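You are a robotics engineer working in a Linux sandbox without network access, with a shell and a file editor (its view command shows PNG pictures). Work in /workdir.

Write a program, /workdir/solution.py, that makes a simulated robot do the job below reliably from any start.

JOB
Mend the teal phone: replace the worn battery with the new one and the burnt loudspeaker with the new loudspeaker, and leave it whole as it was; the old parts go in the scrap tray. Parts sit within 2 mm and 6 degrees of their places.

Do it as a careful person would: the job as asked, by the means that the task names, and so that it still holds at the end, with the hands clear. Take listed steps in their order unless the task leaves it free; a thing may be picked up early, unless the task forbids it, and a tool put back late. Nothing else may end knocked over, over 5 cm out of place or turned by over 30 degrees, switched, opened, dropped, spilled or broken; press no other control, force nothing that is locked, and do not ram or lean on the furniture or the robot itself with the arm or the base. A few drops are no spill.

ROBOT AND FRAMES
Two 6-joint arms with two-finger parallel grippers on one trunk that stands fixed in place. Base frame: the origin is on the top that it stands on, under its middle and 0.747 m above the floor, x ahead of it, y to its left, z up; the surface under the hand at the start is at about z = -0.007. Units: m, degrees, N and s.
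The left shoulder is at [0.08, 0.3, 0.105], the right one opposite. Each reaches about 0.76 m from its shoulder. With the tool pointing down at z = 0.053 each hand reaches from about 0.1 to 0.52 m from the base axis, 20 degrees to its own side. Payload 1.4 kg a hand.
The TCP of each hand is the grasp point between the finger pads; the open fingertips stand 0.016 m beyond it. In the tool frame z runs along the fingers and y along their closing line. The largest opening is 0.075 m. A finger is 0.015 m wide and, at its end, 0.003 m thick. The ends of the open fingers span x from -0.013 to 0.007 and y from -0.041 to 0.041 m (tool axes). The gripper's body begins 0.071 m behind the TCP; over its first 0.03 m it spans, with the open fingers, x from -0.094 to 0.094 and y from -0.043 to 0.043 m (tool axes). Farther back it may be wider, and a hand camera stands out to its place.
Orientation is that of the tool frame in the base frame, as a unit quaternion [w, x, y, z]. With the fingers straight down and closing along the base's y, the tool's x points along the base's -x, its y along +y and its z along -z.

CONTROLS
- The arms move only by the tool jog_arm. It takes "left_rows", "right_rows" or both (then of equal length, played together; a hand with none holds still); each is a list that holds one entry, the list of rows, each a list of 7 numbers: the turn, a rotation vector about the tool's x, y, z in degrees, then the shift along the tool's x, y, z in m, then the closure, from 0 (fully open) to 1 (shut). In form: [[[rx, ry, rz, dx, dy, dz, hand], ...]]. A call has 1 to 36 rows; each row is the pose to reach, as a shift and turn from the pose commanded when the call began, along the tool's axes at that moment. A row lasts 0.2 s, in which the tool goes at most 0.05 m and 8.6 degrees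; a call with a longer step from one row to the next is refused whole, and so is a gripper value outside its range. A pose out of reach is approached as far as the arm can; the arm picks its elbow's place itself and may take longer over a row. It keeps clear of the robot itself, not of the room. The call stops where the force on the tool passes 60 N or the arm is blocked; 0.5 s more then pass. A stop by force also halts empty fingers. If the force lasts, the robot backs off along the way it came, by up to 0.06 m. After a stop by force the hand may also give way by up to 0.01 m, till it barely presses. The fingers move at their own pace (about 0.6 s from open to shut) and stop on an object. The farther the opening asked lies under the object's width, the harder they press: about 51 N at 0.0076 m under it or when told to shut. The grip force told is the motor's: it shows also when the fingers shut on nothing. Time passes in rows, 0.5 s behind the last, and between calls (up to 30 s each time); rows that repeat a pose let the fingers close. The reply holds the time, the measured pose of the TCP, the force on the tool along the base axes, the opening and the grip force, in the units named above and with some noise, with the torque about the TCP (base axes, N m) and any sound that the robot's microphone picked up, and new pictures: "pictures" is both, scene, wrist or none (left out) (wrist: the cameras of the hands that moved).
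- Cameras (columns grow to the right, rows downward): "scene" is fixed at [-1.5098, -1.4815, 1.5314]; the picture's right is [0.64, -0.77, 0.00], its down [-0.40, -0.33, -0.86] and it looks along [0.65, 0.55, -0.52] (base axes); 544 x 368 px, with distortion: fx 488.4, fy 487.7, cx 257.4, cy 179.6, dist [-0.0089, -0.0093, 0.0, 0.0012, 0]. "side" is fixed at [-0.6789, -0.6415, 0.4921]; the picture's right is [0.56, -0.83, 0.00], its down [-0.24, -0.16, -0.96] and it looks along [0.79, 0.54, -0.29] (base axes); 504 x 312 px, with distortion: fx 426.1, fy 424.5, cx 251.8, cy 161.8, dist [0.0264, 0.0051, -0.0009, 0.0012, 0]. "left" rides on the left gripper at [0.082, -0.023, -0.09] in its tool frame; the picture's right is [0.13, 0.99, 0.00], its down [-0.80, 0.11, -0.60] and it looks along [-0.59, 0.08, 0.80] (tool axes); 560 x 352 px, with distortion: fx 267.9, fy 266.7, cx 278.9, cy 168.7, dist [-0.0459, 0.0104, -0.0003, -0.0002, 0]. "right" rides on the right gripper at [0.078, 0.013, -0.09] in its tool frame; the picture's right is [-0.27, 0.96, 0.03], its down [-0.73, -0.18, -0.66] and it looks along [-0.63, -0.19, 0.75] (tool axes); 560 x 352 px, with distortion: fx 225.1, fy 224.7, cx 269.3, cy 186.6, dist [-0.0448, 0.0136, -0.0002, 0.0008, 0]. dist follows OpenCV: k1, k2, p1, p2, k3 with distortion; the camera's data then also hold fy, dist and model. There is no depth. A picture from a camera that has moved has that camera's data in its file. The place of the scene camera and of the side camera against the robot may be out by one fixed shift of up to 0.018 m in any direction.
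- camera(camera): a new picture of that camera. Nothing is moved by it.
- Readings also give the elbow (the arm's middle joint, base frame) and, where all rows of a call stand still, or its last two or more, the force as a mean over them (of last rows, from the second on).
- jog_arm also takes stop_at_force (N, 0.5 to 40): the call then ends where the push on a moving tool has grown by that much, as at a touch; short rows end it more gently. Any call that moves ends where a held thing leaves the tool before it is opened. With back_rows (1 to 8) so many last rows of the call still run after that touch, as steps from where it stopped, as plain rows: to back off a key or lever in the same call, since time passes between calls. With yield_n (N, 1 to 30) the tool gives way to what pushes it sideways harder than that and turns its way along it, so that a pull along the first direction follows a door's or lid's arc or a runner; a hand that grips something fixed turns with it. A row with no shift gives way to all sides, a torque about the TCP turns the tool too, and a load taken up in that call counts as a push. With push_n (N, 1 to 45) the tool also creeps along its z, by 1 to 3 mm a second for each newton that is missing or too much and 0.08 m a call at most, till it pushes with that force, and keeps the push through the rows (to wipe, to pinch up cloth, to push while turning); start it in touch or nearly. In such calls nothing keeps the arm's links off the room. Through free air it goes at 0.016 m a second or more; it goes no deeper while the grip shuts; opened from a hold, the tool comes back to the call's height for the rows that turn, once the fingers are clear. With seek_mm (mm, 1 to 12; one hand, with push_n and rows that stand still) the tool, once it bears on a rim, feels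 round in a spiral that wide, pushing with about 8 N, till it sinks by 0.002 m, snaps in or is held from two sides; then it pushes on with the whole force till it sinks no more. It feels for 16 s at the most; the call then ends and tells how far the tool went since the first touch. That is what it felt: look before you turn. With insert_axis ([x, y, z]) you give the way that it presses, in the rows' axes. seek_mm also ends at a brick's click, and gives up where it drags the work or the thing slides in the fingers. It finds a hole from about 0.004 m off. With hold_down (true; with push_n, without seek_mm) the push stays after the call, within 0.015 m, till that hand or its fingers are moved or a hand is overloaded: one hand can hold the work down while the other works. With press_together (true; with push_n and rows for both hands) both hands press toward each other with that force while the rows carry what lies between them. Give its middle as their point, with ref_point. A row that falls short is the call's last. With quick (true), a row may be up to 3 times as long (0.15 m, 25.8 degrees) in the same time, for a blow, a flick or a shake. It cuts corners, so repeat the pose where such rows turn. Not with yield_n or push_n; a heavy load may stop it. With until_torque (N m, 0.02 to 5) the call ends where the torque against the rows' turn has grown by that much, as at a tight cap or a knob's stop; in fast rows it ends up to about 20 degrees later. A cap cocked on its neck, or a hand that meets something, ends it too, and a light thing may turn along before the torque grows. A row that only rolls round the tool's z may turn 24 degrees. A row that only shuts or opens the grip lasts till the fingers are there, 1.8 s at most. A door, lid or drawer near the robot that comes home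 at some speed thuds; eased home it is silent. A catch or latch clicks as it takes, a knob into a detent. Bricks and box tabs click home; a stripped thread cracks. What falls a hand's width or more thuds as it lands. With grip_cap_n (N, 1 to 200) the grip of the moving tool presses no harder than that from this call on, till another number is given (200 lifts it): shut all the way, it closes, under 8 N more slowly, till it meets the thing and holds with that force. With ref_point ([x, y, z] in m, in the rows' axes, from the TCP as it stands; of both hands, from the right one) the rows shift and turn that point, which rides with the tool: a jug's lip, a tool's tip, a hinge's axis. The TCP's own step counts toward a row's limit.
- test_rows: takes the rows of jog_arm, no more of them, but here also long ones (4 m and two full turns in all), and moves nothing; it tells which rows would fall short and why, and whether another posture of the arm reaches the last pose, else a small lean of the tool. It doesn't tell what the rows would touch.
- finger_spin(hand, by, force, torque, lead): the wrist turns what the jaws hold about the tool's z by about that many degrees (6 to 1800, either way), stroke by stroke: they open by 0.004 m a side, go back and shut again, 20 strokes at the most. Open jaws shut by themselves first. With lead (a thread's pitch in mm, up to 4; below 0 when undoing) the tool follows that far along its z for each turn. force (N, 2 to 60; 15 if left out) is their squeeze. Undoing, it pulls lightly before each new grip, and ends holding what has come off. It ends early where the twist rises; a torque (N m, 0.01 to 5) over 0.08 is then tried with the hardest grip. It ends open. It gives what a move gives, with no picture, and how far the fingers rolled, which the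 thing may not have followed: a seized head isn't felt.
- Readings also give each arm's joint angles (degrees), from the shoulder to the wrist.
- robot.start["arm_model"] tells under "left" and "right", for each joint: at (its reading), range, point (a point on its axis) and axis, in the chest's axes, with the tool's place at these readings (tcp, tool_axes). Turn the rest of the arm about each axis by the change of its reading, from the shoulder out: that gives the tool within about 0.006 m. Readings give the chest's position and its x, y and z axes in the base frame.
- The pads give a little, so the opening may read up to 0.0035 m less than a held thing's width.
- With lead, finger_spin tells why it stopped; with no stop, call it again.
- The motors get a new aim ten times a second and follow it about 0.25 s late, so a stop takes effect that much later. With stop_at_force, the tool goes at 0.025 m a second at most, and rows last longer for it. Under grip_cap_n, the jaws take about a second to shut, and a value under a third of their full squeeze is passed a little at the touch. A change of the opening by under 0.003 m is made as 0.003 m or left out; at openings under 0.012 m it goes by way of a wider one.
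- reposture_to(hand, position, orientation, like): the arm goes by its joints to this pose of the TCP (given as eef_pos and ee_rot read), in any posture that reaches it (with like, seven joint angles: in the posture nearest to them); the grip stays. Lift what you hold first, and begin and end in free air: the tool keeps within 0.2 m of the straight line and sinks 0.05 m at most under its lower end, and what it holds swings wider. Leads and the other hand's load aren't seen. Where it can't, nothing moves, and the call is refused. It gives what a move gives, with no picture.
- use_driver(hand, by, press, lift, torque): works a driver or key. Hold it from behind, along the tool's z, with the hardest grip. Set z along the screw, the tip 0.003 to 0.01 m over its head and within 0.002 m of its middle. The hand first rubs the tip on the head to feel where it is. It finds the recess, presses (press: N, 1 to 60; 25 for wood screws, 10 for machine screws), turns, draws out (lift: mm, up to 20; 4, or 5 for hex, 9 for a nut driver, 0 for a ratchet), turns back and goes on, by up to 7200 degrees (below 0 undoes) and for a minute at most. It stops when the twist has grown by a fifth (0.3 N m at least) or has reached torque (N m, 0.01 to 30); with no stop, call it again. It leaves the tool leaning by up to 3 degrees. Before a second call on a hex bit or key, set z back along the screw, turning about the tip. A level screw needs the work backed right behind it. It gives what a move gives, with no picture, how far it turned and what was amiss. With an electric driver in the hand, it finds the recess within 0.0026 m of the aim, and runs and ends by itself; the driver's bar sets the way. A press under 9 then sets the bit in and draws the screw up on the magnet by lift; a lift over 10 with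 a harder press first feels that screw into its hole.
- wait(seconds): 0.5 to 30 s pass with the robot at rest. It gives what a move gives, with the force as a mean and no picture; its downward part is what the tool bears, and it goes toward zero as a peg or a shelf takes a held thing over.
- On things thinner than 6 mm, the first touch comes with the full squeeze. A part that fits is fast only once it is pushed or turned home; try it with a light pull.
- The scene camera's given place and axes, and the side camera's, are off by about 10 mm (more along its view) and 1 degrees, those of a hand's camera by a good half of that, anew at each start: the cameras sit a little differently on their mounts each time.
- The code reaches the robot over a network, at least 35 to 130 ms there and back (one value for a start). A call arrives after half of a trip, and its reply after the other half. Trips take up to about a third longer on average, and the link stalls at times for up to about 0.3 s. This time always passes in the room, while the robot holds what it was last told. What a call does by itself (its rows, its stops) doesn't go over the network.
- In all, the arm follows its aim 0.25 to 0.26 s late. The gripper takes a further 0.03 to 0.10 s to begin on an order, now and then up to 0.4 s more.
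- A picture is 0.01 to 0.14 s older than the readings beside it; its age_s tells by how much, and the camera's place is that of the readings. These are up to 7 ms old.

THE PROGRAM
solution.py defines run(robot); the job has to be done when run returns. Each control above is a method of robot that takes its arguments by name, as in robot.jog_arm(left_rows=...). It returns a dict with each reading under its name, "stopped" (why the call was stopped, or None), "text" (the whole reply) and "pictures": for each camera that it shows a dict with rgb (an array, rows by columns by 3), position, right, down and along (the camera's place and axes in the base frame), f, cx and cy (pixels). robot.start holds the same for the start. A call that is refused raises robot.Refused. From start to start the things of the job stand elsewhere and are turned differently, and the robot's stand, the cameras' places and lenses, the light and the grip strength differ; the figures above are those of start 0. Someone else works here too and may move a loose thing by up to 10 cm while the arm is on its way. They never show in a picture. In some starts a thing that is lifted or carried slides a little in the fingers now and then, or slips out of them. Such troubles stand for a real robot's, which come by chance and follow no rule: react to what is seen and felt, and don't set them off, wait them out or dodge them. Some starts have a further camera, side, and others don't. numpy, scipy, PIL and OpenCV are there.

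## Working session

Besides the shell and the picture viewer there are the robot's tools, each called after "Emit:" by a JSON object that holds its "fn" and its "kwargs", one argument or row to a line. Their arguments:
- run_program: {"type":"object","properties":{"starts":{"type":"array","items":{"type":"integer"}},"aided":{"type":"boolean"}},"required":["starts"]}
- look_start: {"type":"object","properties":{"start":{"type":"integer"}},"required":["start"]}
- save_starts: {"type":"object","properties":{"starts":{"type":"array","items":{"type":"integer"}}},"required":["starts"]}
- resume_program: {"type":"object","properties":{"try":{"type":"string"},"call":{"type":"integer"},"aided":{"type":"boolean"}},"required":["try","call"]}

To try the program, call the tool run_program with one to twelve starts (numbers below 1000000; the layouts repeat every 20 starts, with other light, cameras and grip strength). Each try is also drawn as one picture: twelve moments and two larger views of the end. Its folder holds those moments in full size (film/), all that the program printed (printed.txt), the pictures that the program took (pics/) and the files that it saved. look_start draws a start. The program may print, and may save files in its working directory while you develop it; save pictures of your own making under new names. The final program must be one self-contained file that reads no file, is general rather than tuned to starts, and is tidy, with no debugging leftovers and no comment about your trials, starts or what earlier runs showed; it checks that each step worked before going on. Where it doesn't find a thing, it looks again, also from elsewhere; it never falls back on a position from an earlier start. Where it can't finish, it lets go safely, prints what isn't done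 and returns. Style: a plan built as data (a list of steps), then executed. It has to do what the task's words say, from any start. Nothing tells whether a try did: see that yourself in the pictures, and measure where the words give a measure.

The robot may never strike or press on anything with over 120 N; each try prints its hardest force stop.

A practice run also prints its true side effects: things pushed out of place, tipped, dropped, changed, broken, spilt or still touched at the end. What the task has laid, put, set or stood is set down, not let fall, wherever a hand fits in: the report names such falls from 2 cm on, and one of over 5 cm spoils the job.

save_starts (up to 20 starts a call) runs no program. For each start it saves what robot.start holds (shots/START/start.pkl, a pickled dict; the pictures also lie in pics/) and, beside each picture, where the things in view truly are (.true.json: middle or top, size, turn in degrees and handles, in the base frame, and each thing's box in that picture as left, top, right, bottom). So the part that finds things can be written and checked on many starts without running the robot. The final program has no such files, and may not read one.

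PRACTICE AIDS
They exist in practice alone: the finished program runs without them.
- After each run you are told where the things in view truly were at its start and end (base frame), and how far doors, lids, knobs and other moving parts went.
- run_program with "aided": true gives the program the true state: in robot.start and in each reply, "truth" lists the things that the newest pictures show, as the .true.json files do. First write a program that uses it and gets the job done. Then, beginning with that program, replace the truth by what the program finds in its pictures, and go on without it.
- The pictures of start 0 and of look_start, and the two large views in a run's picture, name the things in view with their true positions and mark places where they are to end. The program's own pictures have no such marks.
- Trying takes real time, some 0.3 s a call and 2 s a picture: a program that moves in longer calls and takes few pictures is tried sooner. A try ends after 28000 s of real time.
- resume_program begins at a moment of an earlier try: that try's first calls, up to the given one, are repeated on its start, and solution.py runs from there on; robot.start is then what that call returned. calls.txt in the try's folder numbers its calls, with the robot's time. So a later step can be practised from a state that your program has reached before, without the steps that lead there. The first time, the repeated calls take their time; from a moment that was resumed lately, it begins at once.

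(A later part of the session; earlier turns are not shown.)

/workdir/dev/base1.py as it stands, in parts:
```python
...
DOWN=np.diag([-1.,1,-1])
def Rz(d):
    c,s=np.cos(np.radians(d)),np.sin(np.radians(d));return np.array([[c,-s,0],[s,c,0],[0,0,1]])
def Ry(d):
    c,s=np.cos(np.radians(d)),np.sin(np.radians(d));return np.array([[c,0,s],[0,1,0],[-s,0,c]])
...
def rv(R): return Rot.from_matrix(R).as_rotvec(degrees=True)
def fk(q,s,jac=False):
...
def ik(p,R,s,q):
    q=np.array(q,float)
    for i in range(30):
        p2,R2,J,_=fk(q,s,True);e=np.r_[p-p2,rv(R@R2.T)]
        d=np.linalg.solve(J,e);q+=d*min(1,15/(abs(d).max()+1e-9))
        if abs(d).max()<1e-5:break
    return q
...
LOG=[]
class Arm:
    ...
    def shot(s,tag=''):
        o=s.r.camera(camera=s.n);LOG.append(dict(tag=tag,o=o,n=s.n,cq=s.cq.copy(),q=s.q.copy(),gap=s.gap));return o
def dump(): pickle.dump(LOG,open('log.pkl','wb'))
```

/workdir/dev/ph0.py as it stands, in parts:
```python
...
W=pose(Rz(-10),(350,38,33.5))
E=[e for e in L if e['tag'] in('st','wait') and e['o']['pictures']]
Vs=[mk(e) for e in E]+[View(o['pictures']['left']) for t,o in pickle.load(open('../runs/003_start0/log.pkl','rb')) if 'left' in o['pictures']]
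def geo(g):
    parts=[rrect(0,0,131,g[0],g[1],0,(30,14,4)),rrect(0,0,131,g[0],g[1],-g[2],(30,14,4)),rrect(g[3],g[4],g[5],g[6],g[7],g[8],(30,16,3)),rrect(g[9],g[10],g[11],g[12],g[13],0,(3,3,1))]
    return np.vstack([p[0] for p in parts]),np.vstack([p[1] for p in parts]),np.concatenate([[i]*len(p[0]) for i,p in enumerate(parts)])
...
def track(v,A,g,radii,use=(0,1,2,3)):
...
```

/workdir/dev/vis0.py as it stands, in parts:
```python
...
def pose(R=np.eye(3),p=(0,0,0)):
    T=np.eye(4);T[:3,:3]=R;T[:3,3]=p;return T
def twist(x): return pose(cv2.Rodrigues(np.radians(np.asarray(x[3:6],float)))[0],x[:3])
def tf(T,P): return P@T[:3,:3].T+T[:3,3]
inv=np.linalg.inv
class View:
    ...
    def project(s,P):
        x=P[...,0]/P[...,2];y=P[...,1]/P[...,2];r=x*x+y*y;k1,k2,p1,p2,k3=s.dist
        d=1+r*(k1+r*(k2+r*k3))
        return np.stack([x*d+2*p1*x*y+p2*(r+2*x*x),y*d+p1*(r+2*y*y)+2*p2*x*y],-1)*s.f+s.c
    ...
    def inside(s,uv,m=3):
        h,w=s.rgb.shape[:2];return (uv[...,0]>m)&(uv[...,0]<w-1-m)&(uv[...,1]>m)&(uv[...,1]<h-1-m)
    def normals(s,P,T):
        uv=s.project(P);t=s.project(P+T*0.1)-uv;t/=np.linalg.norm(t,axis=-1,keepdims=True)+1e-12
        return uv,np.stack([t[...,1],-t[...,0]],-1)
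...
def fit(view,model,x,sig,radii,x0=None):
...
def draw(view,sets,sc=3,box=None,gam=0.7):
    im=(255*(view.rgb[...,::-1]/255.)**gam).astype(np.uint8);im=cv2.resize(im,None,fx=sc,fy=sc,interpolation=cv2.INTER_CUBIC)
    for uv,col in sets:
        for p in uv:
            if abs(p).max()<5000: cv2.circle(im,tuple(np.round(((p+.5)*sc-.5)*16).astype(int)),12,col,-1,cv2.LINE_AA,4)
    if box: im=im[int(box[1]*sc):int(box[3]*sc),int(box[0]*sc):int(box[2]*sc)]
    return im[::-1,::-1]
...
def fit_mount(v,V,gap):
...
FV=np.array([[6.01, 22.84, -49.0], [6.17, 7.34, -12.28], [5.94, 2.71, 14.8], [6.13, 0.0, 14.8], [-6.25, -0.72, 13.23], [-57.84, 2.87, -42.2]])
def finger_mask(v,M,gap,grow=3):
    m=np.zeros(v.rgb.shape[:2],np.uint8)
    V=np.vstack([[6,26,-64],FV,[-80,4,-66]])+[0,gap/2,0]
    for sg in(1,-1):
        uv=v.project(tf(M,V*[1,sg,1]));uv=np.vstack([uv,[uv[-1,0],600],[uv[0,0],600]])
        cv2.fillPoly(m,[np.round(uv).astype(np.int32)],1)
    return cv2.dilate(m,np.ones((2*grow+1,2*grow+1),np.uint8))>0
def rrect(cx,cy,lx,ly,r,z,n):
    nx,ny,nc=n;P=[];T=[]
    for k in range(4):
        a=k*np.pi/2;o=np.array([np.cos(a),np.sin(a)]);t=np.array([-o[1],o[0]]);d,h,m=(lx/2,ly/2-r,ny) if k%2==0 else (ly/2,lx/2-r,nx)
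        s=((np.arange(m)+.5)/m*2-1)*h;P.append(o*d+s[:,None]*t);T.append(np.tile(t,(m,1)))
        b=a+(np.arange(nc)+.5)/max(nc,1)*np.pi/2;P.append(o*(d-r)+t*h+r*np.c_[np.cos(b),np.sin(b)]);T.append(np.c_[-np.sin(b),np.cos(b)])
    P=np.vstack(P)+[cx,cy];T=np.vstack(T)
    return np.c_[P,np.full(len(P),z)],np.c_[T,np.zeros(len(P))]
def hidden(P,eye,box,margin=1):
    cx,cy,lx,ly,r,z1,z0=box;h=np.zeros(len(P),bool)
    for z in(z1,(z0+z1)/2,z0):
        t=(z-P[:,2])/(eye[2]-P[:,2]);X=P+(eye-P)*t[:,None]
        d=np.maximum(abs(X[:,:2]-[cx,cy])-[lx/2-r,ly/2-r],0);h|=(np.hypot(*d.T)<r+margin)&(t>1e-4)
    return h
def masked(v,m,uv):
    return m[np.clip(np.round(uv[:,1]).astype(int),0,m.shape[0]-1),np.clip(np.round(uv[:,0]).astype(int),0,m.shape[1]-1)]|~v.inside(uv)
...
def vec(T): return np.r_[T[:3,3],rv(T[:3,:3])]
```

View /tmp/a.png

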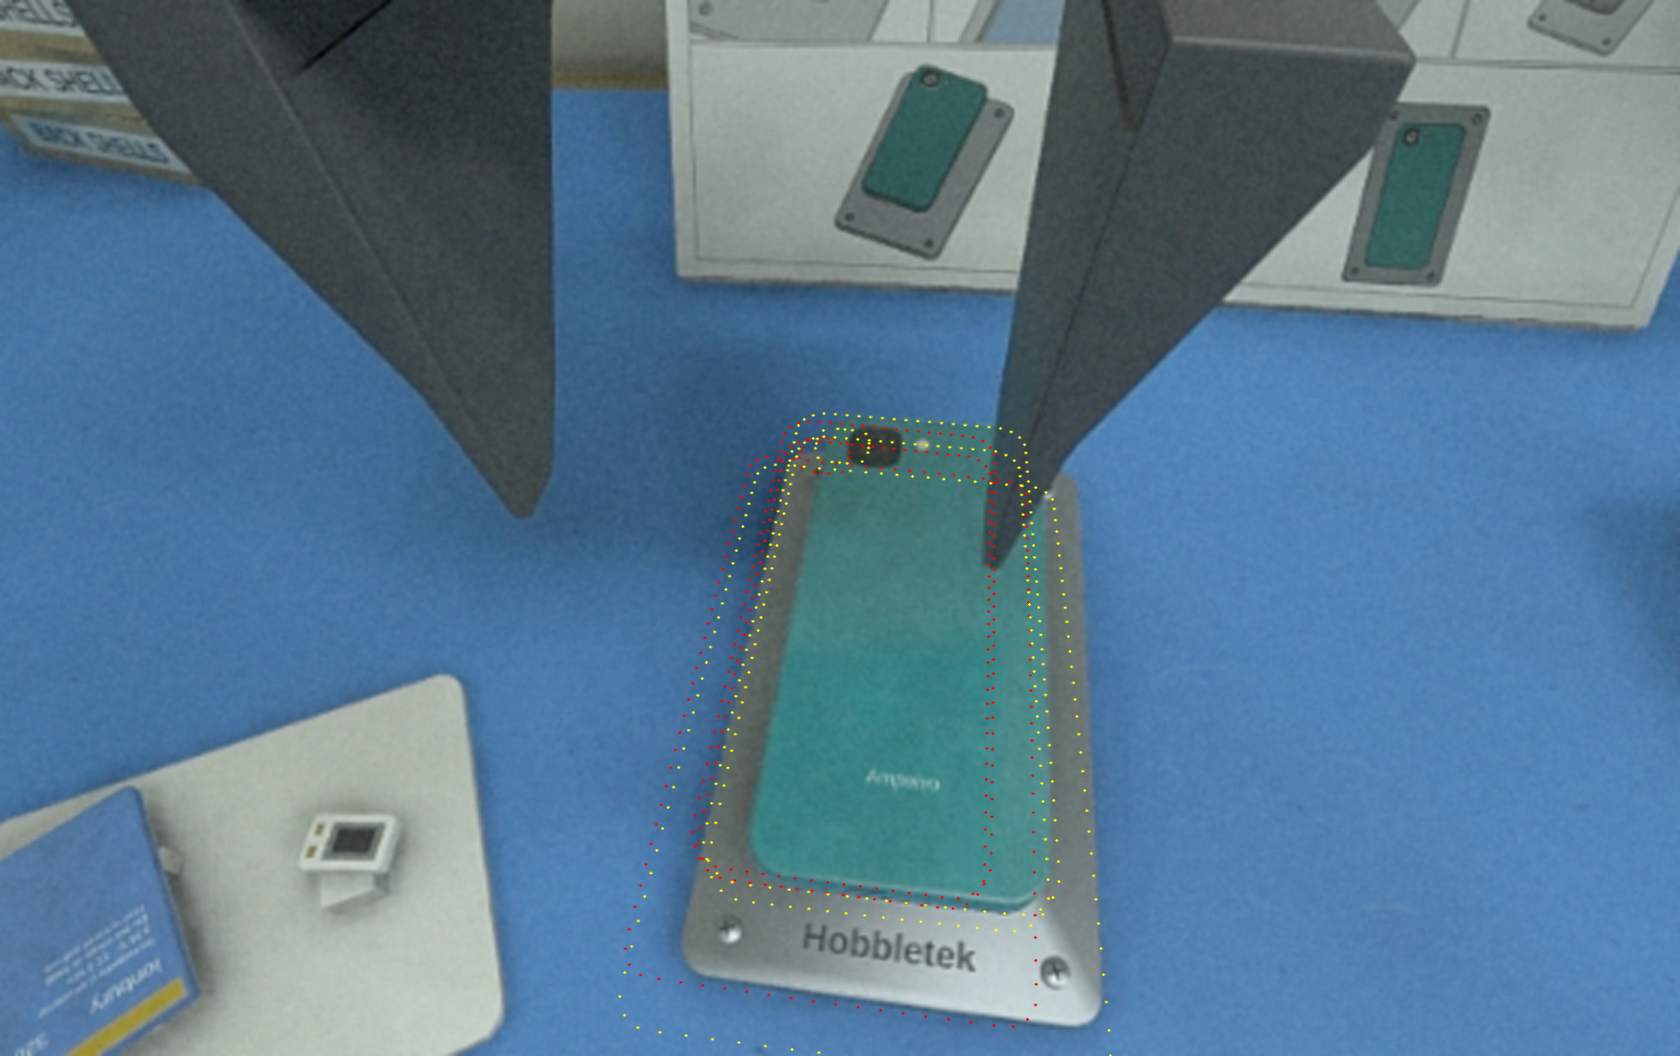

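```bash
cd /workdir/dev; cat >> vis0.py <<'E'
def coarse(v,A,P,T,span,step,dz,m=None):
    b=cv2.GaussianBlur(v.img,(0,0),1.2);gx=cv2.Sobel(b,-1,1,0)/8;gy=cv2.Sobel(b,-1,0,1)/8
    if m is not None: gx[m]=0;gy[m]=0
    Pc=tf(A,P);c=Pc.mean(0)
    G=np.stack(np.meshgrid(np.arange(-span,span+.1,step),np.arange(-span,span+.1,step),dz),-1).reshape(-1,3);G[:,:2]+=G[:,2:]*c[:2]/c[2]
    _,n=v.normals(Pc,T@A[:3,:3].T);uv=v.project(Pc[None]+G[:,None]);ins=v.inside(uv)
    i=np.clip(np.round(uv[...,1]).astype(int),0,351);j=np.clip(np.round(uv[...,0]).astype(int),0,559)
    g=np.linalg.norm(gx[i,j]*n[:,0,None]+gy[i,j]*n[:,1,None],axis=-1);s=(g/(g+5)*ins).sum(1)
    return pose(p=G[s.argmax()])@A
def bundle(views,As,geo,g,track,iters,radii,gsig,verbose=True):
    g=np.array(g,float);g0=g.copy();n=len(g)
    for it in range(iters):
        H=np.diag(np.ones(n)/gsig**2);b=(g0-g)/gsig**2;st=[]
        for i,v in enumerate(views):
            As[i],d=track(v,As[i],g,radii)
            rr=lambda g,x:((v.project(tf(As[i]@twist(x),geo(g)[0][d['ok']]))-d['uv'])*d['n']).sum(1)
            z=np.zeros(6);e=rr(g,z);w=d['g']/(d['g']+6)/(1+(e/max(.4,radii[-1]/3))**2)/0.4
            A=np.stack([(rr(g+k*1e-3,z)-e)*1e3*w for k in np.eye(n)],1);B=np.stack([(rr(g,k*1e-3)-e)*1e3*w for k in np.eye(6)],1)
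            Pj=A-B@np.linalg.lstsq(B,A,rcond=None)[0];H+=Pj.T@Pj;b-=Pj.T@(e*w);st.append(d['good'].mean())
        g=g+np.linalg.solve(H,b)
        if verbose: print(np.round(np.mean(st),2),g.round(2).tolist())
    return g
E
cat > ph1.py <<'E'
from ph0 import *
g=np.array([62,8,8.3,0,0,165,92,7,-35.5,52,18,14,14,4.])
As=[]
for v in Vs:
    A=CM@inv(v.T)@W;P,T,k=geo(g);s=(k==0)|(k==3)|(k==2)&~hidden(P,inv(A)[:3,3],(0,0,131,62,8,0,-10),2)
    if len(As) and len(As)<len(E): A=As[-1]@inv(Ap)@A
    else: A=coarse(v,A,P[s],T[s],20,1,[-10,-5,0,5,10],finger_mask(v,M,75.2))
    Ap=CM@inv(v.T)@W
    As.append(track(v,A,g,[4,3,2],(0,3))[0])
idx=[0,12,35,58,59,60,61,62,63];B=[As[i] for i in idx]
g=bundle([Vs[i] for i in idx],B,geo,g,track,4,[5,4],3.)
g=bundle([Vs[i] for i in idx],B,geo,g,track,4,[2,1.5],3.)
ims=[draw(Vs[i],[(Vs[i].project(tf(A,geo(g)[0])),(0,0,255))],sc=1.6) for i,A in zip(idx,B)]
cv2.imwrite('/tmp/a.png',np.vstack([np.hstack(ims[i:i+2]) for i in (3,5,7)]))
for i,v in enumerate(Vs):
    A,d=track(v,As[i],g,[4,3,2,1.5]);Tt=W@inv(A)@M
    if i<len(E):
        q=ik(Tt[:3,3]/1e3,Tt[:3,:3],1,v.q);f=lambda a:' '.join('%6.2f'%x for x in a)
        print(f(E[i]['q']-E[i]['cq']),'|',f(q-v.q),'|',f(Tt[:3,3]-v.tool[:3,3]),f(rv(Tt[:3,:3]@v.tool[:3,:3].T)),d['good'].mean().round(2))
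    else:
        tool=v.T@inv(Vs[0].mount);print(f(Tt[:3,3]),f(Tt[:3,3]-tool[:3,3]),f(rv(Tt[:3,:3]@tool[:3,:3].T)),f(tf(inv(W)@Tt,np.array([6.1,-38,14.8]))),f(np.sqrt(np.diag(d['cov']))))
E
python3 ph1.py
```

```text
0.71 [61.57, 8.46, 8.39, 0.26, 2.09, 163.93, 90.72, 7.4, -34.75, 53.62, 16.86, 15.24, 14.54, 4.91]
0.85 [61.42, 8.8, 8.41, 0.25, 2.7, 163.34, 90.31, 7.64, -34.48, 53.96, 16.38, 15.43, 15.11, 4.92]
0.85 [61.38, 8.91, 8.41, 0.27, 2.76, 163.25, 90.2, 7.7, -34.48, 54.0, 16.3, 15.5, 15.16, 4.95]
0.85 [61.37, 8.94, 8.4, 0.32, 2.86, 163.28, 90.02, 7.74, -34.45, 54.01, 16.3, 15.49, 15.2, 4.95]
0.86 [61.31, 8.98, 8.31, 0.34, 2.87, 163.23, 89.99, 7.79, -34.42, 53.99, 16.33, 15.49, 15.23, 5.06]
0.86 [61.3, 9.01, 8.27, 0.35, 2.85, 163.25, 90.03, 7.82, -34.4, 53.98, 16.35, 15.49, 15.23, 5.07]
0.86 [61.29, 9.01, 8.26, 0.36, 2.84, 163.26, 90.07, 7.82, -34.39, 53.98, 16.35, 15.48, 15.22, 5.07]
0.87 [61.29, 9.01, 8.26, 0.36, 2.8, 163.26, 90.14, 7.84, -34.39, 53.99, 16.35, 15.47, 15.22, 5.06]
 -0.39  -1.53   1.58  -1.58  -0.78  -1.05 |  -0.55   1.69  -1.98   2.50   1.56  -0.07 |   3.09   7.76  -1.45   2.59   0.79   0.48 0.87
 -0.52  -1.37   1.39  -1.41  -1.08  -1.23 |  -0.54   1.83  -2.13   2.61   1.66  -0.02 |   3.35   7.77  -1.54   2.72   0.80   0.51 0.87
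 -0.62  -1.21   1.20  -1.65  -1.13  -1.03 |  -0.62   1.81  -2.09   2.66   1.66  -0.11 |   3.37   8.47  -1.51   2.77   0.86   0.49 0.87
 -0.50  -1.07   1.05  -1.68  -0.94  -1.00 |  -0.61   1.78  -2.04   2.55   1.63  -0.06 |   3.47   8.11  -1.52   2.70   0.80   0.52 0.83
 -0.63  -0.92   0.89  -1.66  -1.00  -1.19 |  -0.59   1.74  -1.97   2.46   1.61  -0.07 |   3.45   7.94  -1.53   2.65   0.77   0.48 0.84
 -0.61  -0.78   0.76  -1.45  -1.02  -1.30 |  -0.65   1.68  -1.91   2.37   1.59  -0.14 |   3.79   8.10  -1.36   2.57   0.70   0.45 0.83
 -0.56  -0.64   0.61  -1.46  -1.01  -0.95 |  -0.67   1.70  -1.90   2.40   1.60  -0.15 |   3.77   8.25  -1.39   2.62   0.73   0.45 0.87
 -0.49  -0.44   0.36  -1.42  -0.94  -0.83 |  -0.64   1.77  -1.95   2.46   1.64  -0.11 |   3.72   8.20  -1.48   2.70   0.76   0.45 0.85
 -0.44  -0.32   0.20  -1.48  -0.88  -0.86 |  -0.70   1.79  -1.96   2.42   1.57  -0.15 |   4.03   8.20  -1.48   2.62   0.77   0.46 0.85
 -0.44  -0.17   0.06  -1.44  -0.80  -0.83 |  -0.65   1.73  -1.87   2.34   1.65  -0.13 |   3.95   8.16  -1.49   2.67   0.68   0.42 0.85
 -0.58  -0.01  -0.08  -1.34  -1.01  -1.12 |  -0.68   1.73  -1.90   2.36   1.60  -0.14 |   3.98   8.10  -1.26   2.61   0.70   0.43 0.84
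 -0.55   0.15  -0.22  -1.12  -0.99  -1.12 |  -0.67   1.75  -1.94   2.36   1.65  -0.11 |   4.17   8.06  -1.15   2.65   0.65   0.42 0.84
 -0.56   0.19  -0.25  -1.02  -0.96  -1.08 |  -0.66   1.73  -1.94   2.41   1.67  -0.08 |   4.02   8.13  -0.97   2.67   0.66   0.45 0.84
 -0.56   0.19  -0.25  -1.02  -0.96  -1.08 |  -0.71   1.70  -1.90   2.37   1.60  -0.14 |   4.06   8.25  -0.96   2.61   0.69   0.43 0.87
 -0.46  -0.00  -0.07  -0.65  -0.71  -0.79 |  -0.64   1.72  -1.90   2.39   1.67  -0.10 |   3.87   8.14  -1.06   2.68   0.67   0.41 0.85
 -0.31  -0.10   0.04  -0.25  -0.41  -0.49 |  -0.61   1.75  -1.98   2.48   1.72  -0.05 |   3.80   8.11  -0.91   2.75   0.67   0.42 0.87
 -0.20  -0.30   0.23   0.06  -0.12  -0.21 |  -0.60   1.76  -1.98   2.55   1.69  -0.07 |   3.47   8.16  -0.88   2.78   0.75   0.39 0.86
 -0.09  -0.46   0.39   0.38   0.13   0.07 |  -0.53   1.81  -2.02   2.64   1.77  -0.05 |   3.21   8.20  -0.97   2.90   0.77   0.34 0.84
 -0.07  -0.64   0.56   0.63   0.36   0.30 |  -0.44   1.78  -1.96   2.73   1.79  -0.00 |   2.34   8.16  -0.95   3.00   0.86   0.29 0.85
  0.04  -0.78   0.72   1.02   0.61   0.58 |  -0.36   1.80  -2.01   2.77   1.88   0.05 |   2.27   7.99  -0.84   3.07   0.80   0.27 0.86
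  0.10  -0.91   0.90   1.23   0.89   0.90 |  -0.31   1.75  -2.00   2.80   1.87   0.02 |   1.89   7.83  -0.61   3.05   0.81   0.19 0.85
  0.25  -1.02   0.70   1.56   0.94   0.77 |  -0.30   1.64  -1.93   2.81   1.88   0.03 |   1.59   8.04  -0.34   3.04   0.78   0.20 0.84
  0.34  -1.20   0.89   1.33   0.78   0.98 |  -0.26   1.63  -1.91   2.81   1.86   0.06 |   1.29   7.88  -0.49   3.04   0.81   0.21 0.83
  0.35  -1.30   1.04   1.26   0.75   1.05 |  -0.26   1.80  -2.10   2.96   1.86   0.09 |   1.42   7.76  -0.75   3.12   0.90   0.25 0.83
  0.51  -1.22   0.82   1.16   1.00   0.97 |  -0.28   1.80  -2.11   2.97   1.81   0.09 |   1.37   7.78  -0.81   3.08   0.93   0.29 0.85
  0.50  -1.03   0.74   1.38   1.02   1.04 |  -0.23   1.72  -2.06   2.92   1.86   0.06 |   1.27   7.69  -0.66   3.06   0.84   0.22 0.85
  0.50  -1.16   0.78   1.58   0.99   1.10 |  -0.26   1.77  -2.17   3.04   1.81   0.12 |   1.21   7.76  -0.54   3.06   0.93   0.31 0.86
  0.36  -0.97   0.55   1.62   0.92   1.05 |  -0.24   1.64  -1.93   2.89   1.86   0.06 |   0.87   8.01  -0.89   3.07   0.89   0.24 0.84
  0.51  -1.16   0.74   1.04   0.93   0.87 |  -0.13   1.85  -2.21   3.05   2.00   0.20 |   1.07   7.48  -1.22   3.23   0.86   0.30 0.86
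  0.39  -1.31   0.93   1.25   0.89   0.88 |  -0.22   1.77  -2.14   3.04   1.87   0.06 |   0.96   7.89  -1.04   3.12   0.96   0.26 0.85
  0.37  -1.43   1.09   1.27   0.78   1.00 |  -0.20   1.75  -2.13   3.02   1.86   0.08 |   0.87   7.70  -1.06   3.09   0.94   0.27 0.84
  0.53  -1.57   1.22   1.20   1.03   1.30 |  -0.15   1.86  -2.27   3.18   1.95   0.13 |   0.73   7.73  -1.23   3.25   0.99   0.29 0.85
  0.43  -1.46   1.18   1.25   0.98   0.86 |  -0.18   1.84  -2.19   3.12   1.88   0.16 |   0.65   7.71  -1.49   3.18   1.04   0.36 0.84
  0.40  -1.51   1.37   1.26   0.89   1.01 |  -0.12   1.82  -2.24   3.14   1.93   0.16 |   0.53   7.46  -1.30   3.19   0.99   0.30 0.85
  0.46  -1.47   1.18   1.26   1.09   1.18 |  -0.10   1.76  -2.14   3.05   1.99   0.18 |   0.53   7.55  -1.54   3.20   0.92   0.32 0.84
  0.33  -1.34   1.17   1.36   0.98   0.81 |  -0.09   1.78  -2.20   3.11   1.95   0.17 |   0.33   7.40  -1.45   3.18   0.98   0.31 0.84
  0.33  -1.28   1.06   1.39   0.92   0.77 |  -0.13   1.75  -2.15   3.05   1.88   0.14 |   0.44   7.45  -1.45   3.10   0.98   0.32 0.84
  0.33  -1.28   1.06   1.39   0.92   0.77 |  -0.12   1.75  -2.15   3.04   1.90   0.14 |   0.43   7.44  -1.50   3.11   0.97   0.31 0.85
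  0.21  -1.14   0.89   0.96   0.64   0.47 |  -0.11   1.76  -2.13   3.04   1.93   0.15 |   0.42   7.50  -1.64   3.15   0.96   0.31 0.83
  0.11  -1.00   0.74   0.57   0.32   0.20 |  -0.18   1.73  -2.05   2.95   1.92   0.09 |   0.74   7.82  -1.80   3.12   0.94   0.33 0.84
  0.06  -0.86   0.57   0.24   0.09  -0.00 |  -0.28   1.77  -2.09   2.92   1.86  -0.00 |   1.29   8.08  -1.94   3.06   0.95   0.33 0.85
 -0.08  -0.71   0.44  -0.11  -0.18  -0.30 |  -0.27   1.71  -2.02   2.79   1.87   0.01 |   1.48   7.89  -1.88   2.99   0.85   0.34 0.85
 -0.20  -0.57   0.30  -0.43  -0.48  -0.64 |  -0.29   1.74  -2.06   2.75   1.87   0.05 |   1.86   7.73  -1.93   2.95   0.81   0.39 0.86
 -0.23  -0.39   0.05  -0.75  -0.72  -0.93 |  -0.41   1.72  -1.98   2.68   1.83   0.05 |   2.23   8.23  -2.15   2.92   0.83   0.50 0.84
 -0.36  -0.24  -0.12  -1.07  -0.99  -0.91 |  -0.46   1.68  -1.88   2.54   1.74   0.02 |   2.50   8.18  -2.31   2.80   0.81   0.53 0.87
 -0.45  -0.08  -0.26  -1.14  -1.21  -1.13 |  -0.52   1.86  -2.22   2.77   1.64  -0.03 |   2.86   8.06  -1.88   2.77   0.92   0.52 0.83
 -0.47   0.06  -0.42  -1.34  -0.99  -0.94 |  -0.58   1.76  -2.01   2.58   1.62   0.00 |   3.06   8.33  -2.14   2.71   0.87   0.61 0.84
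 -0.55   0.21  -0.45  -1.60  -1.10  -1.04 |  -0.61   1.74  -1.95   2.49   1.65  -0.09 |   3.37   8.49  -2.28   2.70   0.81   0.54 0.86
 -0.55   0.35  -0.57  -1.63  -1.11  -1.22 |  -0.60   1.83  -2.04   2.59   1.61  -0.05 |   3.17   8.32  -2.26   2.73   0.90   0.55 0.82
 -0.51   0.49  -0.63  -1.23  -0.90  -0.81 |  -0.58   1.82  -2.06   2.50   1.62  -0.09 |   3.49   7.99  -2.05   2.67   0.80   0.47 0.86
 -0.68   0.65  -0.43  -1.49  -1.10  -1.01 |  -0.55   1.85  -2.02   2.53   1.65  -0.10 |   3.22   8.06  -2.26   2.75   0.85   0.42 0.84
 -0.51   0.79  -0.35  -1.56  -0.80  -0.90 |  -0.57   1.82  -1.97   2.39   1.68  -0.12 |   3.67   7.93  -2.27   2.70   0.73   0.40 0.85
 -0.43   0.96  -0.49  -1.44  -0.86  -0.99 |  -0.57   1.85  -1.99   2.44   1.69  -0.05 |   3.61   8.00  -2.22   2.75   0.76   0.45 0.88
 -0.60   1.11  -0.65  -1.44  -1.10  -1.23 |  -0.55   1.84  -1.97   2.43   1.71  -0.07 |   3.54   8.00  -2.19   2.77   0.75   0.40 0.86
 -0.70   1.27  -0.80  -1.39  -1.09  -1.02 |  -0.64   1.80  -1.90   2.40   1.61  -0.10 |   3.63   8.24  -2.07   2.68   0.80   0.45 0.84
 -0.74   1.39  -0.89  -1.26  -1.07  -1.00 |  -0.62   1.79  -1.90   2.40   1.61  -0.09 |   3.55   8.11  -1.95   2.68   0.80   0.43 0.85
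 -0.74   1.40  -0.86  -1.25  -1.07  -1.01 |  -0.61   1.78  -1.85   2.38   1.63  -0.09 |   3.47   8.18  -2.05   2.70   0.80   0.42 0.85
 -0.74   1.40  -0.86  -1.25  -1.07  -1.01 |  -0.63   1.77  -1.84   2.36   1.61  -0.10 |   3.48   8.22  -2.07   2.68   0.81   0.43 0.84
339.57 221.40 147.82  -0.26   3.35   0.55   2.15   2.11   0.46 -42.68 140.50  99.06   0.13   0.16   0.27   0.14   0.16   0.11
293.12 219.22  56.01 -13.23  -2.83 -12.07  -0.99  -0.26   2.40 -86.37 129.72   8.77   0.47   0.47   0.58   0.59   0.24   0.25
357.31  90.83 146.11   1.93   6.72  -1.20   2.47   0.84   0.53  -1.56  15.01  97.30   0.37   0.07   0.40   0.19   0.37   0.08
353.46  93.15  63.46   2.26   7.18  -0.60   3.02   1.83   0.54  -6.36  16.96  13.83   0.06   0.06   0.14   0.14   0.13   0.06
326.72  93.47  50.58   5.23   9.16  -2.33   3.07   0.56   0.90 -29.62  12.89   0.61   0.06   0.06   0.14   0.13   0.09   0.06
344.15 132.10  48.30   3.33   8.29  -0.32   3.08   1.05   0.96 -60.76  89.74   0.59   0.14   0.19   0.16   0.12   0.20   0.21
```

View /tmp/a.png

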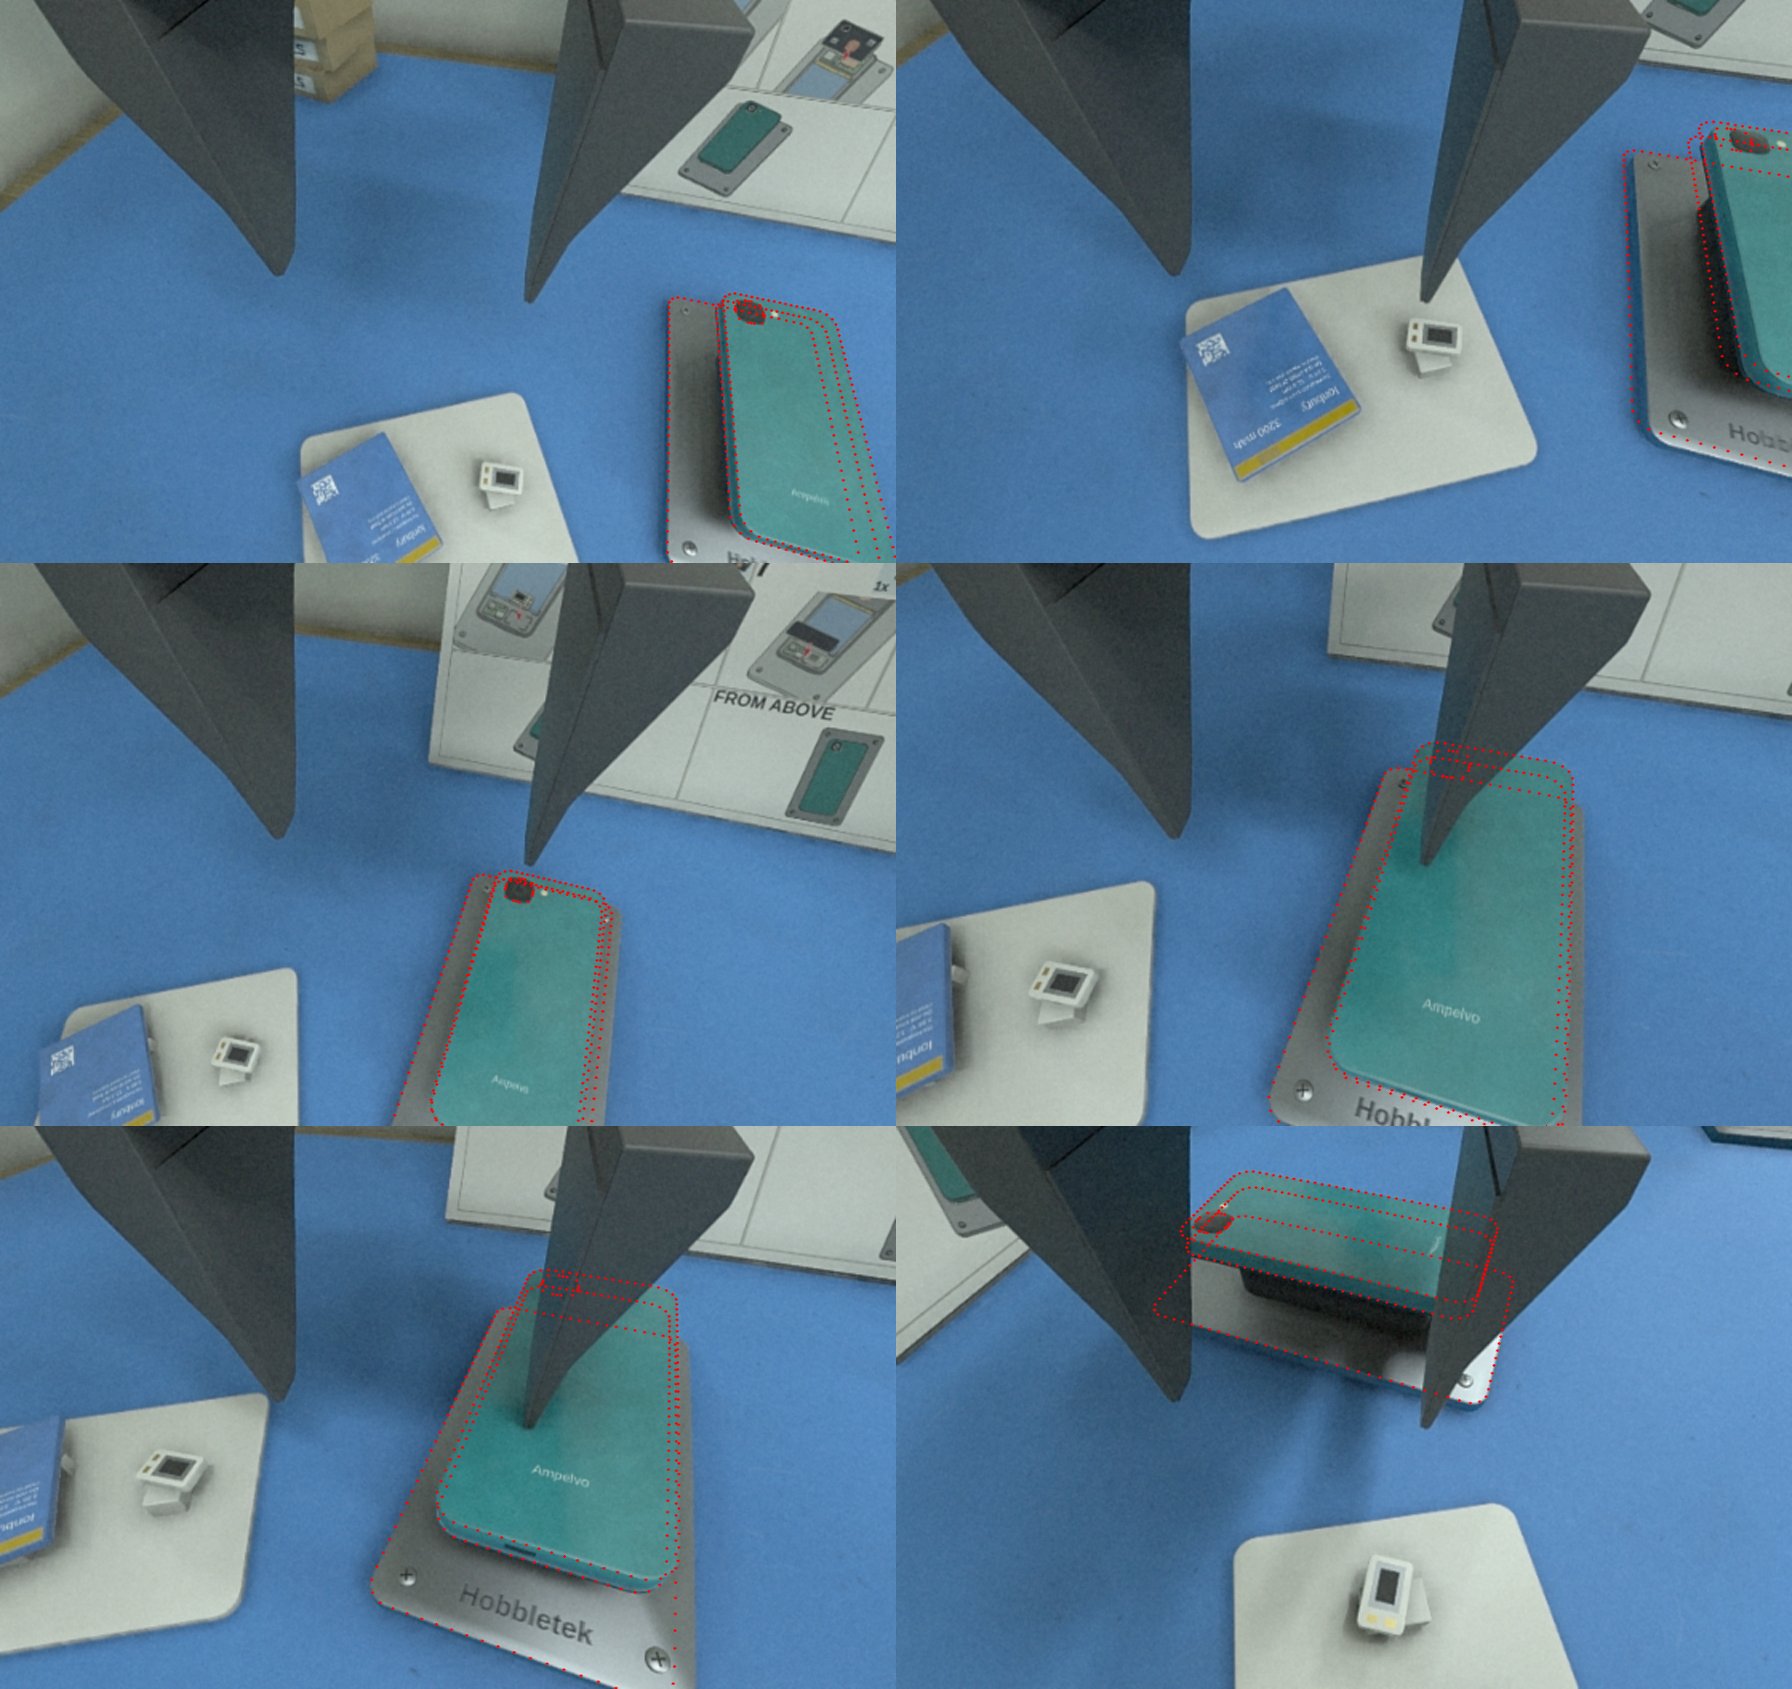

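```bash
cd /workdir/dev; sed -i 's/^g=np.array.*/g=np.array([61.3,9,8.3,0,0,163.3,96,7.8,-34.4,54,16.35,15.4,15.2,5.])/; s/idx=\[0,12,35,58,59,60,61,62,63\]/idx=[0,12,35,58,20,60,61,62,63]/' ph1.py; python3 ph1.py | sed -n '8p;66,80p'
cat > exp0.py <<'E'
import sys;sys.path.insert(0,'/workdir/dev')
from vis0 import *
DB=np.array([0.45,1.4,1.0,1.3,0.9,0.95]);CB=np.array([0.45,0,0,0.2,0.15,0.12])
W=pose(Rz(-10),(350,38,33.5))
def FK(q,s=1):
    p,R=fk(q,s);return pose(R,p*1e3)
def IK(T,q,s=1): return ik(T[:3,3]/1e3,T[:3,:3],s,q)
f2=lambda a:' '.join('%6.2f'%x for x in a)
class X(Arm):
    off=np.array([-0.37,1.77,-2.0,2.7,1.75,0]);shell=True
    def true_q(s): return s.q+s.off+CB*np.clip(s.q-s.cq,-DB*1.2,DB*1.2)
    def tool(s): return FK(s.true_q(),s.s)
    def play(s,*a,**k):
        o=Arm.play(s,*a,**k);LOG[-1].update(off=s.off.copy(),g=s.g,M=getattr(s,'M',None));return o
    def view(s,tag=''):
        v=View(s.shot(tag)['pictures'][s.n],s.q,s.s);LOG[-1].update(off=s.off.copy(),g=s.g,M=getattr(s,'M',None),tq=s.true_q());return v
    def resume(s,run,call):
        e=pickle.load(open(f'/workdir/runs/{run}/log.pkl','rb'))[call];s.cq=e['cq'];s.off=e['off'];s.g=e['g'];s.M=e['M']
    def calib(s):
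        v=View(s.r.start['pictures'][s.n],s.q,s.s);x,d=fit_mount(v,FV,s.gap*1e3);s.M=twist(x)@inv(v.mount)
    def move(s,T,v=30,g=None,tag='',hold=0,**k):
        T0=s.tool();r=rv(T[:3,:3]@T0[:3,:3].T);d=T[:3,3]-T0[:3,3];n=max(1,int(np.ceil(max(np.linalg.norm(d)/v,np.linalg.norm(r)/5))))
        q=s.true_q();lead=s.cq-(q-s.off);qs=[]
        for i in range(n):
            t=(i+1)/n;q2=IK(pose(Rot.from_rotvec(r*t,degrees=True).as_matrix()@T0[:3,:3],T0[:3,3]+d*t),q,s.s)
            lead=DB*(1+CB)*np.clip((q2-q)*n/0.12,-1,1)
            if i==0: qs.append(q-s.off+lead*0.7)
            q=q2;qs.append(q-s.off+lead);assert qs[-1][3]<88
        o=s.play(qs+[qs[-1]]*hold,g,tag,**k);print('    err',f2(s.tool()[:3,3]-T[:3,3]),'|',f2(s.true_q()-q));return o
    def look(s,tag='look',span=0):
        v=s.view(tag);A=s.M@inv(s.tool())@W;m=finger_mask(v,s.M,s.gap*1e3);eye=inv(A)[:3,3]
        P,T=rrect(0.2,0,163.3,96,7.8,-34.4,(30,16,3));ok=~hidden(P,eye,(0,0,131,62,8,0,-10),2);S=[(P[ok],T[ok])]
        if s.shell: S+=[rrect(0,0,131,61.3,9,0,(30,14,4)),rrect(54,16.35,15.4,15.2,5,0,(3,3,1))]
        P=np.vstack([a for a,b in S]);T=np.vstack([b for a,b in S])
        A=coarse(v,A,P,T,span or 4,1 if span else .5,[-2,0,2],m);ok=~masked(v,m,v.project(tf(A,P)))
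        def model(x):
            B=A@twist(x);return tf(B,P[ok]),T[ok]@B[:3,:3].T
        x,d=fit(v,model,np.zeros(6),[3,3,3,.5,.5,.5],[4,3,2,1.5]);A=A@twist(x);Tt=W@inv(A)@s.M
        print('  look',f2(vec(inv(A)@s.M@pose(DOWN))),'| jump',f2(Tt[:3,3]-s.tool()[:3,3]),d['good'].mean().round(2))
        s.off=s.off+IK(Tt,s.q,s.s)-s.true_q();LOG[-1].update(off=s.off.copy(),A=A);return v
def at(x,y,z,yaw=0,pitch=0,F=W): return F@pose(Rz(yaw)@Ry(pitch)@DOWN,(x,y,z))@pose(p=(0,0,-14))
E
cat > ../solution.py <<'E'
import sys;sys.path.insert(0,'/workdir/dev')
from exp0 import *
def run(robot):
  try:
    L=X(robot,'left');L.calib()
    L.move(at(-10,0,60));L.look(span=15)
    L.move(at(-10,0,15),10);L.look()
    L.move(at(-5,0,4),3);L.look()
    L.move(at(-5,0,-5.5),2);L.look()
    L.play([L.cq]*4,g=1,tag='grip');L.look()
    T=FK(L.cq)
    for i in range(14):
        T[2,3]+=4;L.play([IK(T,L.cq)],tag='pull',pictures='wrist')
    L.view()
    L.play([L.cq],pictures='both')
  finally: dump()
E
```

```text
0.89 [61.47, 9.18, 8.38, 0.12, 0.02, 163.0, 96.13, 7.83, -34.25, 54.05, 16.45, 15.53, 15.23, 5.13]
 -0.74   1.40  -0.86  -1.25  -1.07  -1.01 |  -0.53   2.16  -2.49   2.92   1.75   0.09 |   3.54   7.81  -1.61   2.98   0.94   0.51 0.99
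340.35 221.85 148.41   0.51   3.80   1.14   2.15   2.35   0.32 -42.15 141.07  99.68   0.13   0.15   0.27   0.14   0.16   0.11
304.83 226.19  69.38  -1.52   4.15   1.31   2.65   2.51   0.57 -78.16 139.41  20.09   0.22   0.24   0.40   0.27   0.17   0.13
357.77  90.28 146.64   2.40   6.18  -0.67   2.76   1.09   0.59  -1.05  14.62  97.66   0.30   0.07   0.29   0.14   0.29   0.08
354.10  93.71  57.97   2.90   7.74  -6.09   3.71   0.94   0.47  -5.68  17.86   7.80   0.06   0.08   0.25   0.17   0.37   0.09
328.88  94.20  46.60   7.40   9.89  -6.30   3.32  -1.15   0.42 -27.49  14.12  -3.64   0.11   0.08   0.25   0.14   0.20   0.09
344.08 132.31  48.25   3.25   8.51  -0.37   2.99   1.06   0.95 -60.87  89.92   0.53   0.14   0.19   0.16   0.12   0.20   0.22
```

Emit:
{"fn": "run_program", "kwargs": {
  "starts": [0],
  "aided": true
}}

```text
start 0: the program ran to its end; ended at 22 s after 26 calls; force stops 0; side effects: ph frame is still touched; ph shell is still touched; picture: runs/007_start0/film.png
truly, at the start (base frame, m): phone frame middle [0.35, 0.038, 0.026], turned -100.0 degrees; battery middle [0.287, 0.245, 0.007], turned 127.0 degrees; back shell middle [0.35, 0.038, 0.029], turned -100.0 degrees; scrap top [0.313, -0.282, -0.003], turned -97.0 degrees; scrap tray middle [0.313, -0.282, 0.006], turned -97.0 degrees; parts rest middle [0.295, 0.216, -0.001], turned -71.0 degrees; air duster can middle [0.584, -0.496, 0.083], turned -68.0 degrees; leaflet middle [0.602, -0.088, 0.116], turned -100.0 degrees; shell carton middle [0.723, 0.417, 0.077], turned -111.0 degrees; shell carton middle [0.728, 0.421, 0.044], turned -106.0 degrees; shell carton middle [0.732, 0.424, 0.01], turned -113.0 degrees
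truly, at the end (base frame, m): phone frame middle [0.354, 0.036, 0.078], turned -101.0 degrees; battery middle [0.287, 0.245, 0.007], turned 127.0 degrees; loudspeaker middle [0.309, 0.18, 0.007], turned 87.0 degrees; back shell middle [0.354, 0.036, 0.082], turned -101.0 degrees; scrap top [0.313, -0.282, -0.003], turned -97.0 degrees; scrap tray middle [0.313, -0.282, 0.006], turned -97.0 degrees; parts rest middle [0.295, 0.216, -0.001], turned -71.0 degrees; leaflet middle [0.602, -0.088, 0.116], turned -100.0 degrees; air duster can middle [0.584, -0.496, 0.083], turned -68.0 degrees
6.5 p [344.9  29.7  54.9] dq [ 0.46 -1.41  0.62  1.12  0.45  1.23] F [-1.2  1.2  0.7] gap 0.0752 0.0 
    err   2.13  -1.78   1.31 |   0.02  -0.01  -0.38  -0.21   0.09   0.30
  look  -1.66  -1.36  19.13  -0.19   0.13   0.35 | jump   0.93  -0.14  -0.18 0.93
 left t 8.6 p [339.9  31.9  39.9] dq [-0.57  1.87 -0.73  1.17 -0.77  0.94] F [ 3.2 -2.3  0.3] gap 0.0752 0.0 
    err   0.05   1.88  -4.17 |  -0.16   0.47   0.27  -0.15   0.15  -0.01
  look  -7.66   1.49   3.13   0.52  -0.02   0.05 | jump  -2.41   0.04  -1.20 0.93
grip left t 10.3 p [340.3  30.2  39.7] dq [-0.52  1.84 -0.66  0.77 -1.02  0.93] F [ 4.6 -1.8  0.1] gap 0.0608 51.3 
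  look  -7.35  -0.09   2.88   0.10  -0.13  -0.02 | jump  -0.45   0.40   0.03 0.93
pull left t 11.2 p [340.1  30.1  39.9] dq [-0.49  2.   -0.01 -0.   -1.03  0.93] F [ 2.  -0.3  0.3] gap 0.0608 51.4 
pull left t 11.9 p [340.   30.5  40.1] dq [-0.53  2.1   0.7  -0.77 -1.05  0.86] F [ 1.4  0.1 -0.7] gap 0.0608 50.9 
pull left t 12.8 p [339.5  30.8  40.3] dq [-0.5   2.21  1.42 -1.44 -1.02  0.97] F [ 0.6  1.2 -2.2] gap 0.0608 51.3 
pull left t 13.6 p [339.4  31.1  40.5] dq [-0.54  2.29  2.17 -2.21 -1.05  0.89] F [-0.1  1.1 -3.6] gap 0.0608 51.1 
pull left t 14.3 p [339.2  31.4  40.7] dq [-0.54  2.36  2.93 -2.99 -1.01  0.89] F [-2.6  1.3 -8.2] gap 0.0608 51.4 
pull left t 15.1 p [339.2  31.4  40.8] dq [-0.54  2.43  3.73 -3.86 -1.01  0.89] F [ -2.8   1.9 -11.7] gap 0.0608 50.8 
pull left t 15.9 p [339.3  31.4  41. ] dq [-0.54  2.46  4.53 -4.71 -1.01  0.89] F [ -2.7   1.8 -16.2] gap 0.0608 50.8 
pull left t 16.7 p [339.2  31.5  41.1] dq [-0.56  2.59  5.24 -5.42 -1.03  0.88] F [ -5.3   6.5 -19.8] gap 0.0608 51.0 
pull left t 17.5 p [339.2  31.5  41.3] dq [-0.56  2.71  5.9  -6.1  -1.02  0.89] F [ -5.8   5.3 -23.1] gap 0.0608 51.1 {'heard': 'pop'}
pull left t 18.3 p [345.5  26.6  73.2] dq [-0.49  1.34  1.43 -2.65 -0.8   0.76] F [-0.2  0.3 -2.2] gap 0.0608 51.3 {'heard': 'pop'}
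pull left t 19.1 p [342.4  29.6  76.1] dq [-0.49  1.37  1.71 -1.88 -0.69  0.76] F [-0.5  0.6 -1.9] gap 0.0608 50.9 
pull left t 19.9 p [342.5  29.5  80.6] dq [-0.48  1.33  1.66 -1.82 -0.71  0.71] F [-0.2  2.2 -3.2] gap 0.0608 50.6 
pull left t 20.7 p [342.5  29.6  85.8] dq [-0.51  1.26  1.5  -1.57 -0.71  0.76] F [-0.7  0.9 -2.3] gap 0.0608 50.6 
pull left t 21.5 p [343.7  28.8  91.8] dq [-0.54  1.2   1.11 -1.47 -0.73  0.75] F [-1.1  0.8 -2.8] gap 0.0608 51.1 
 left t 22.4 p [343.   29.4  91.9] dq [-0.53  1.22  1.08 -1.24 -0.72  0.75] F [-0.7  0.9 -2.9] gap 0.0608 50.8
```

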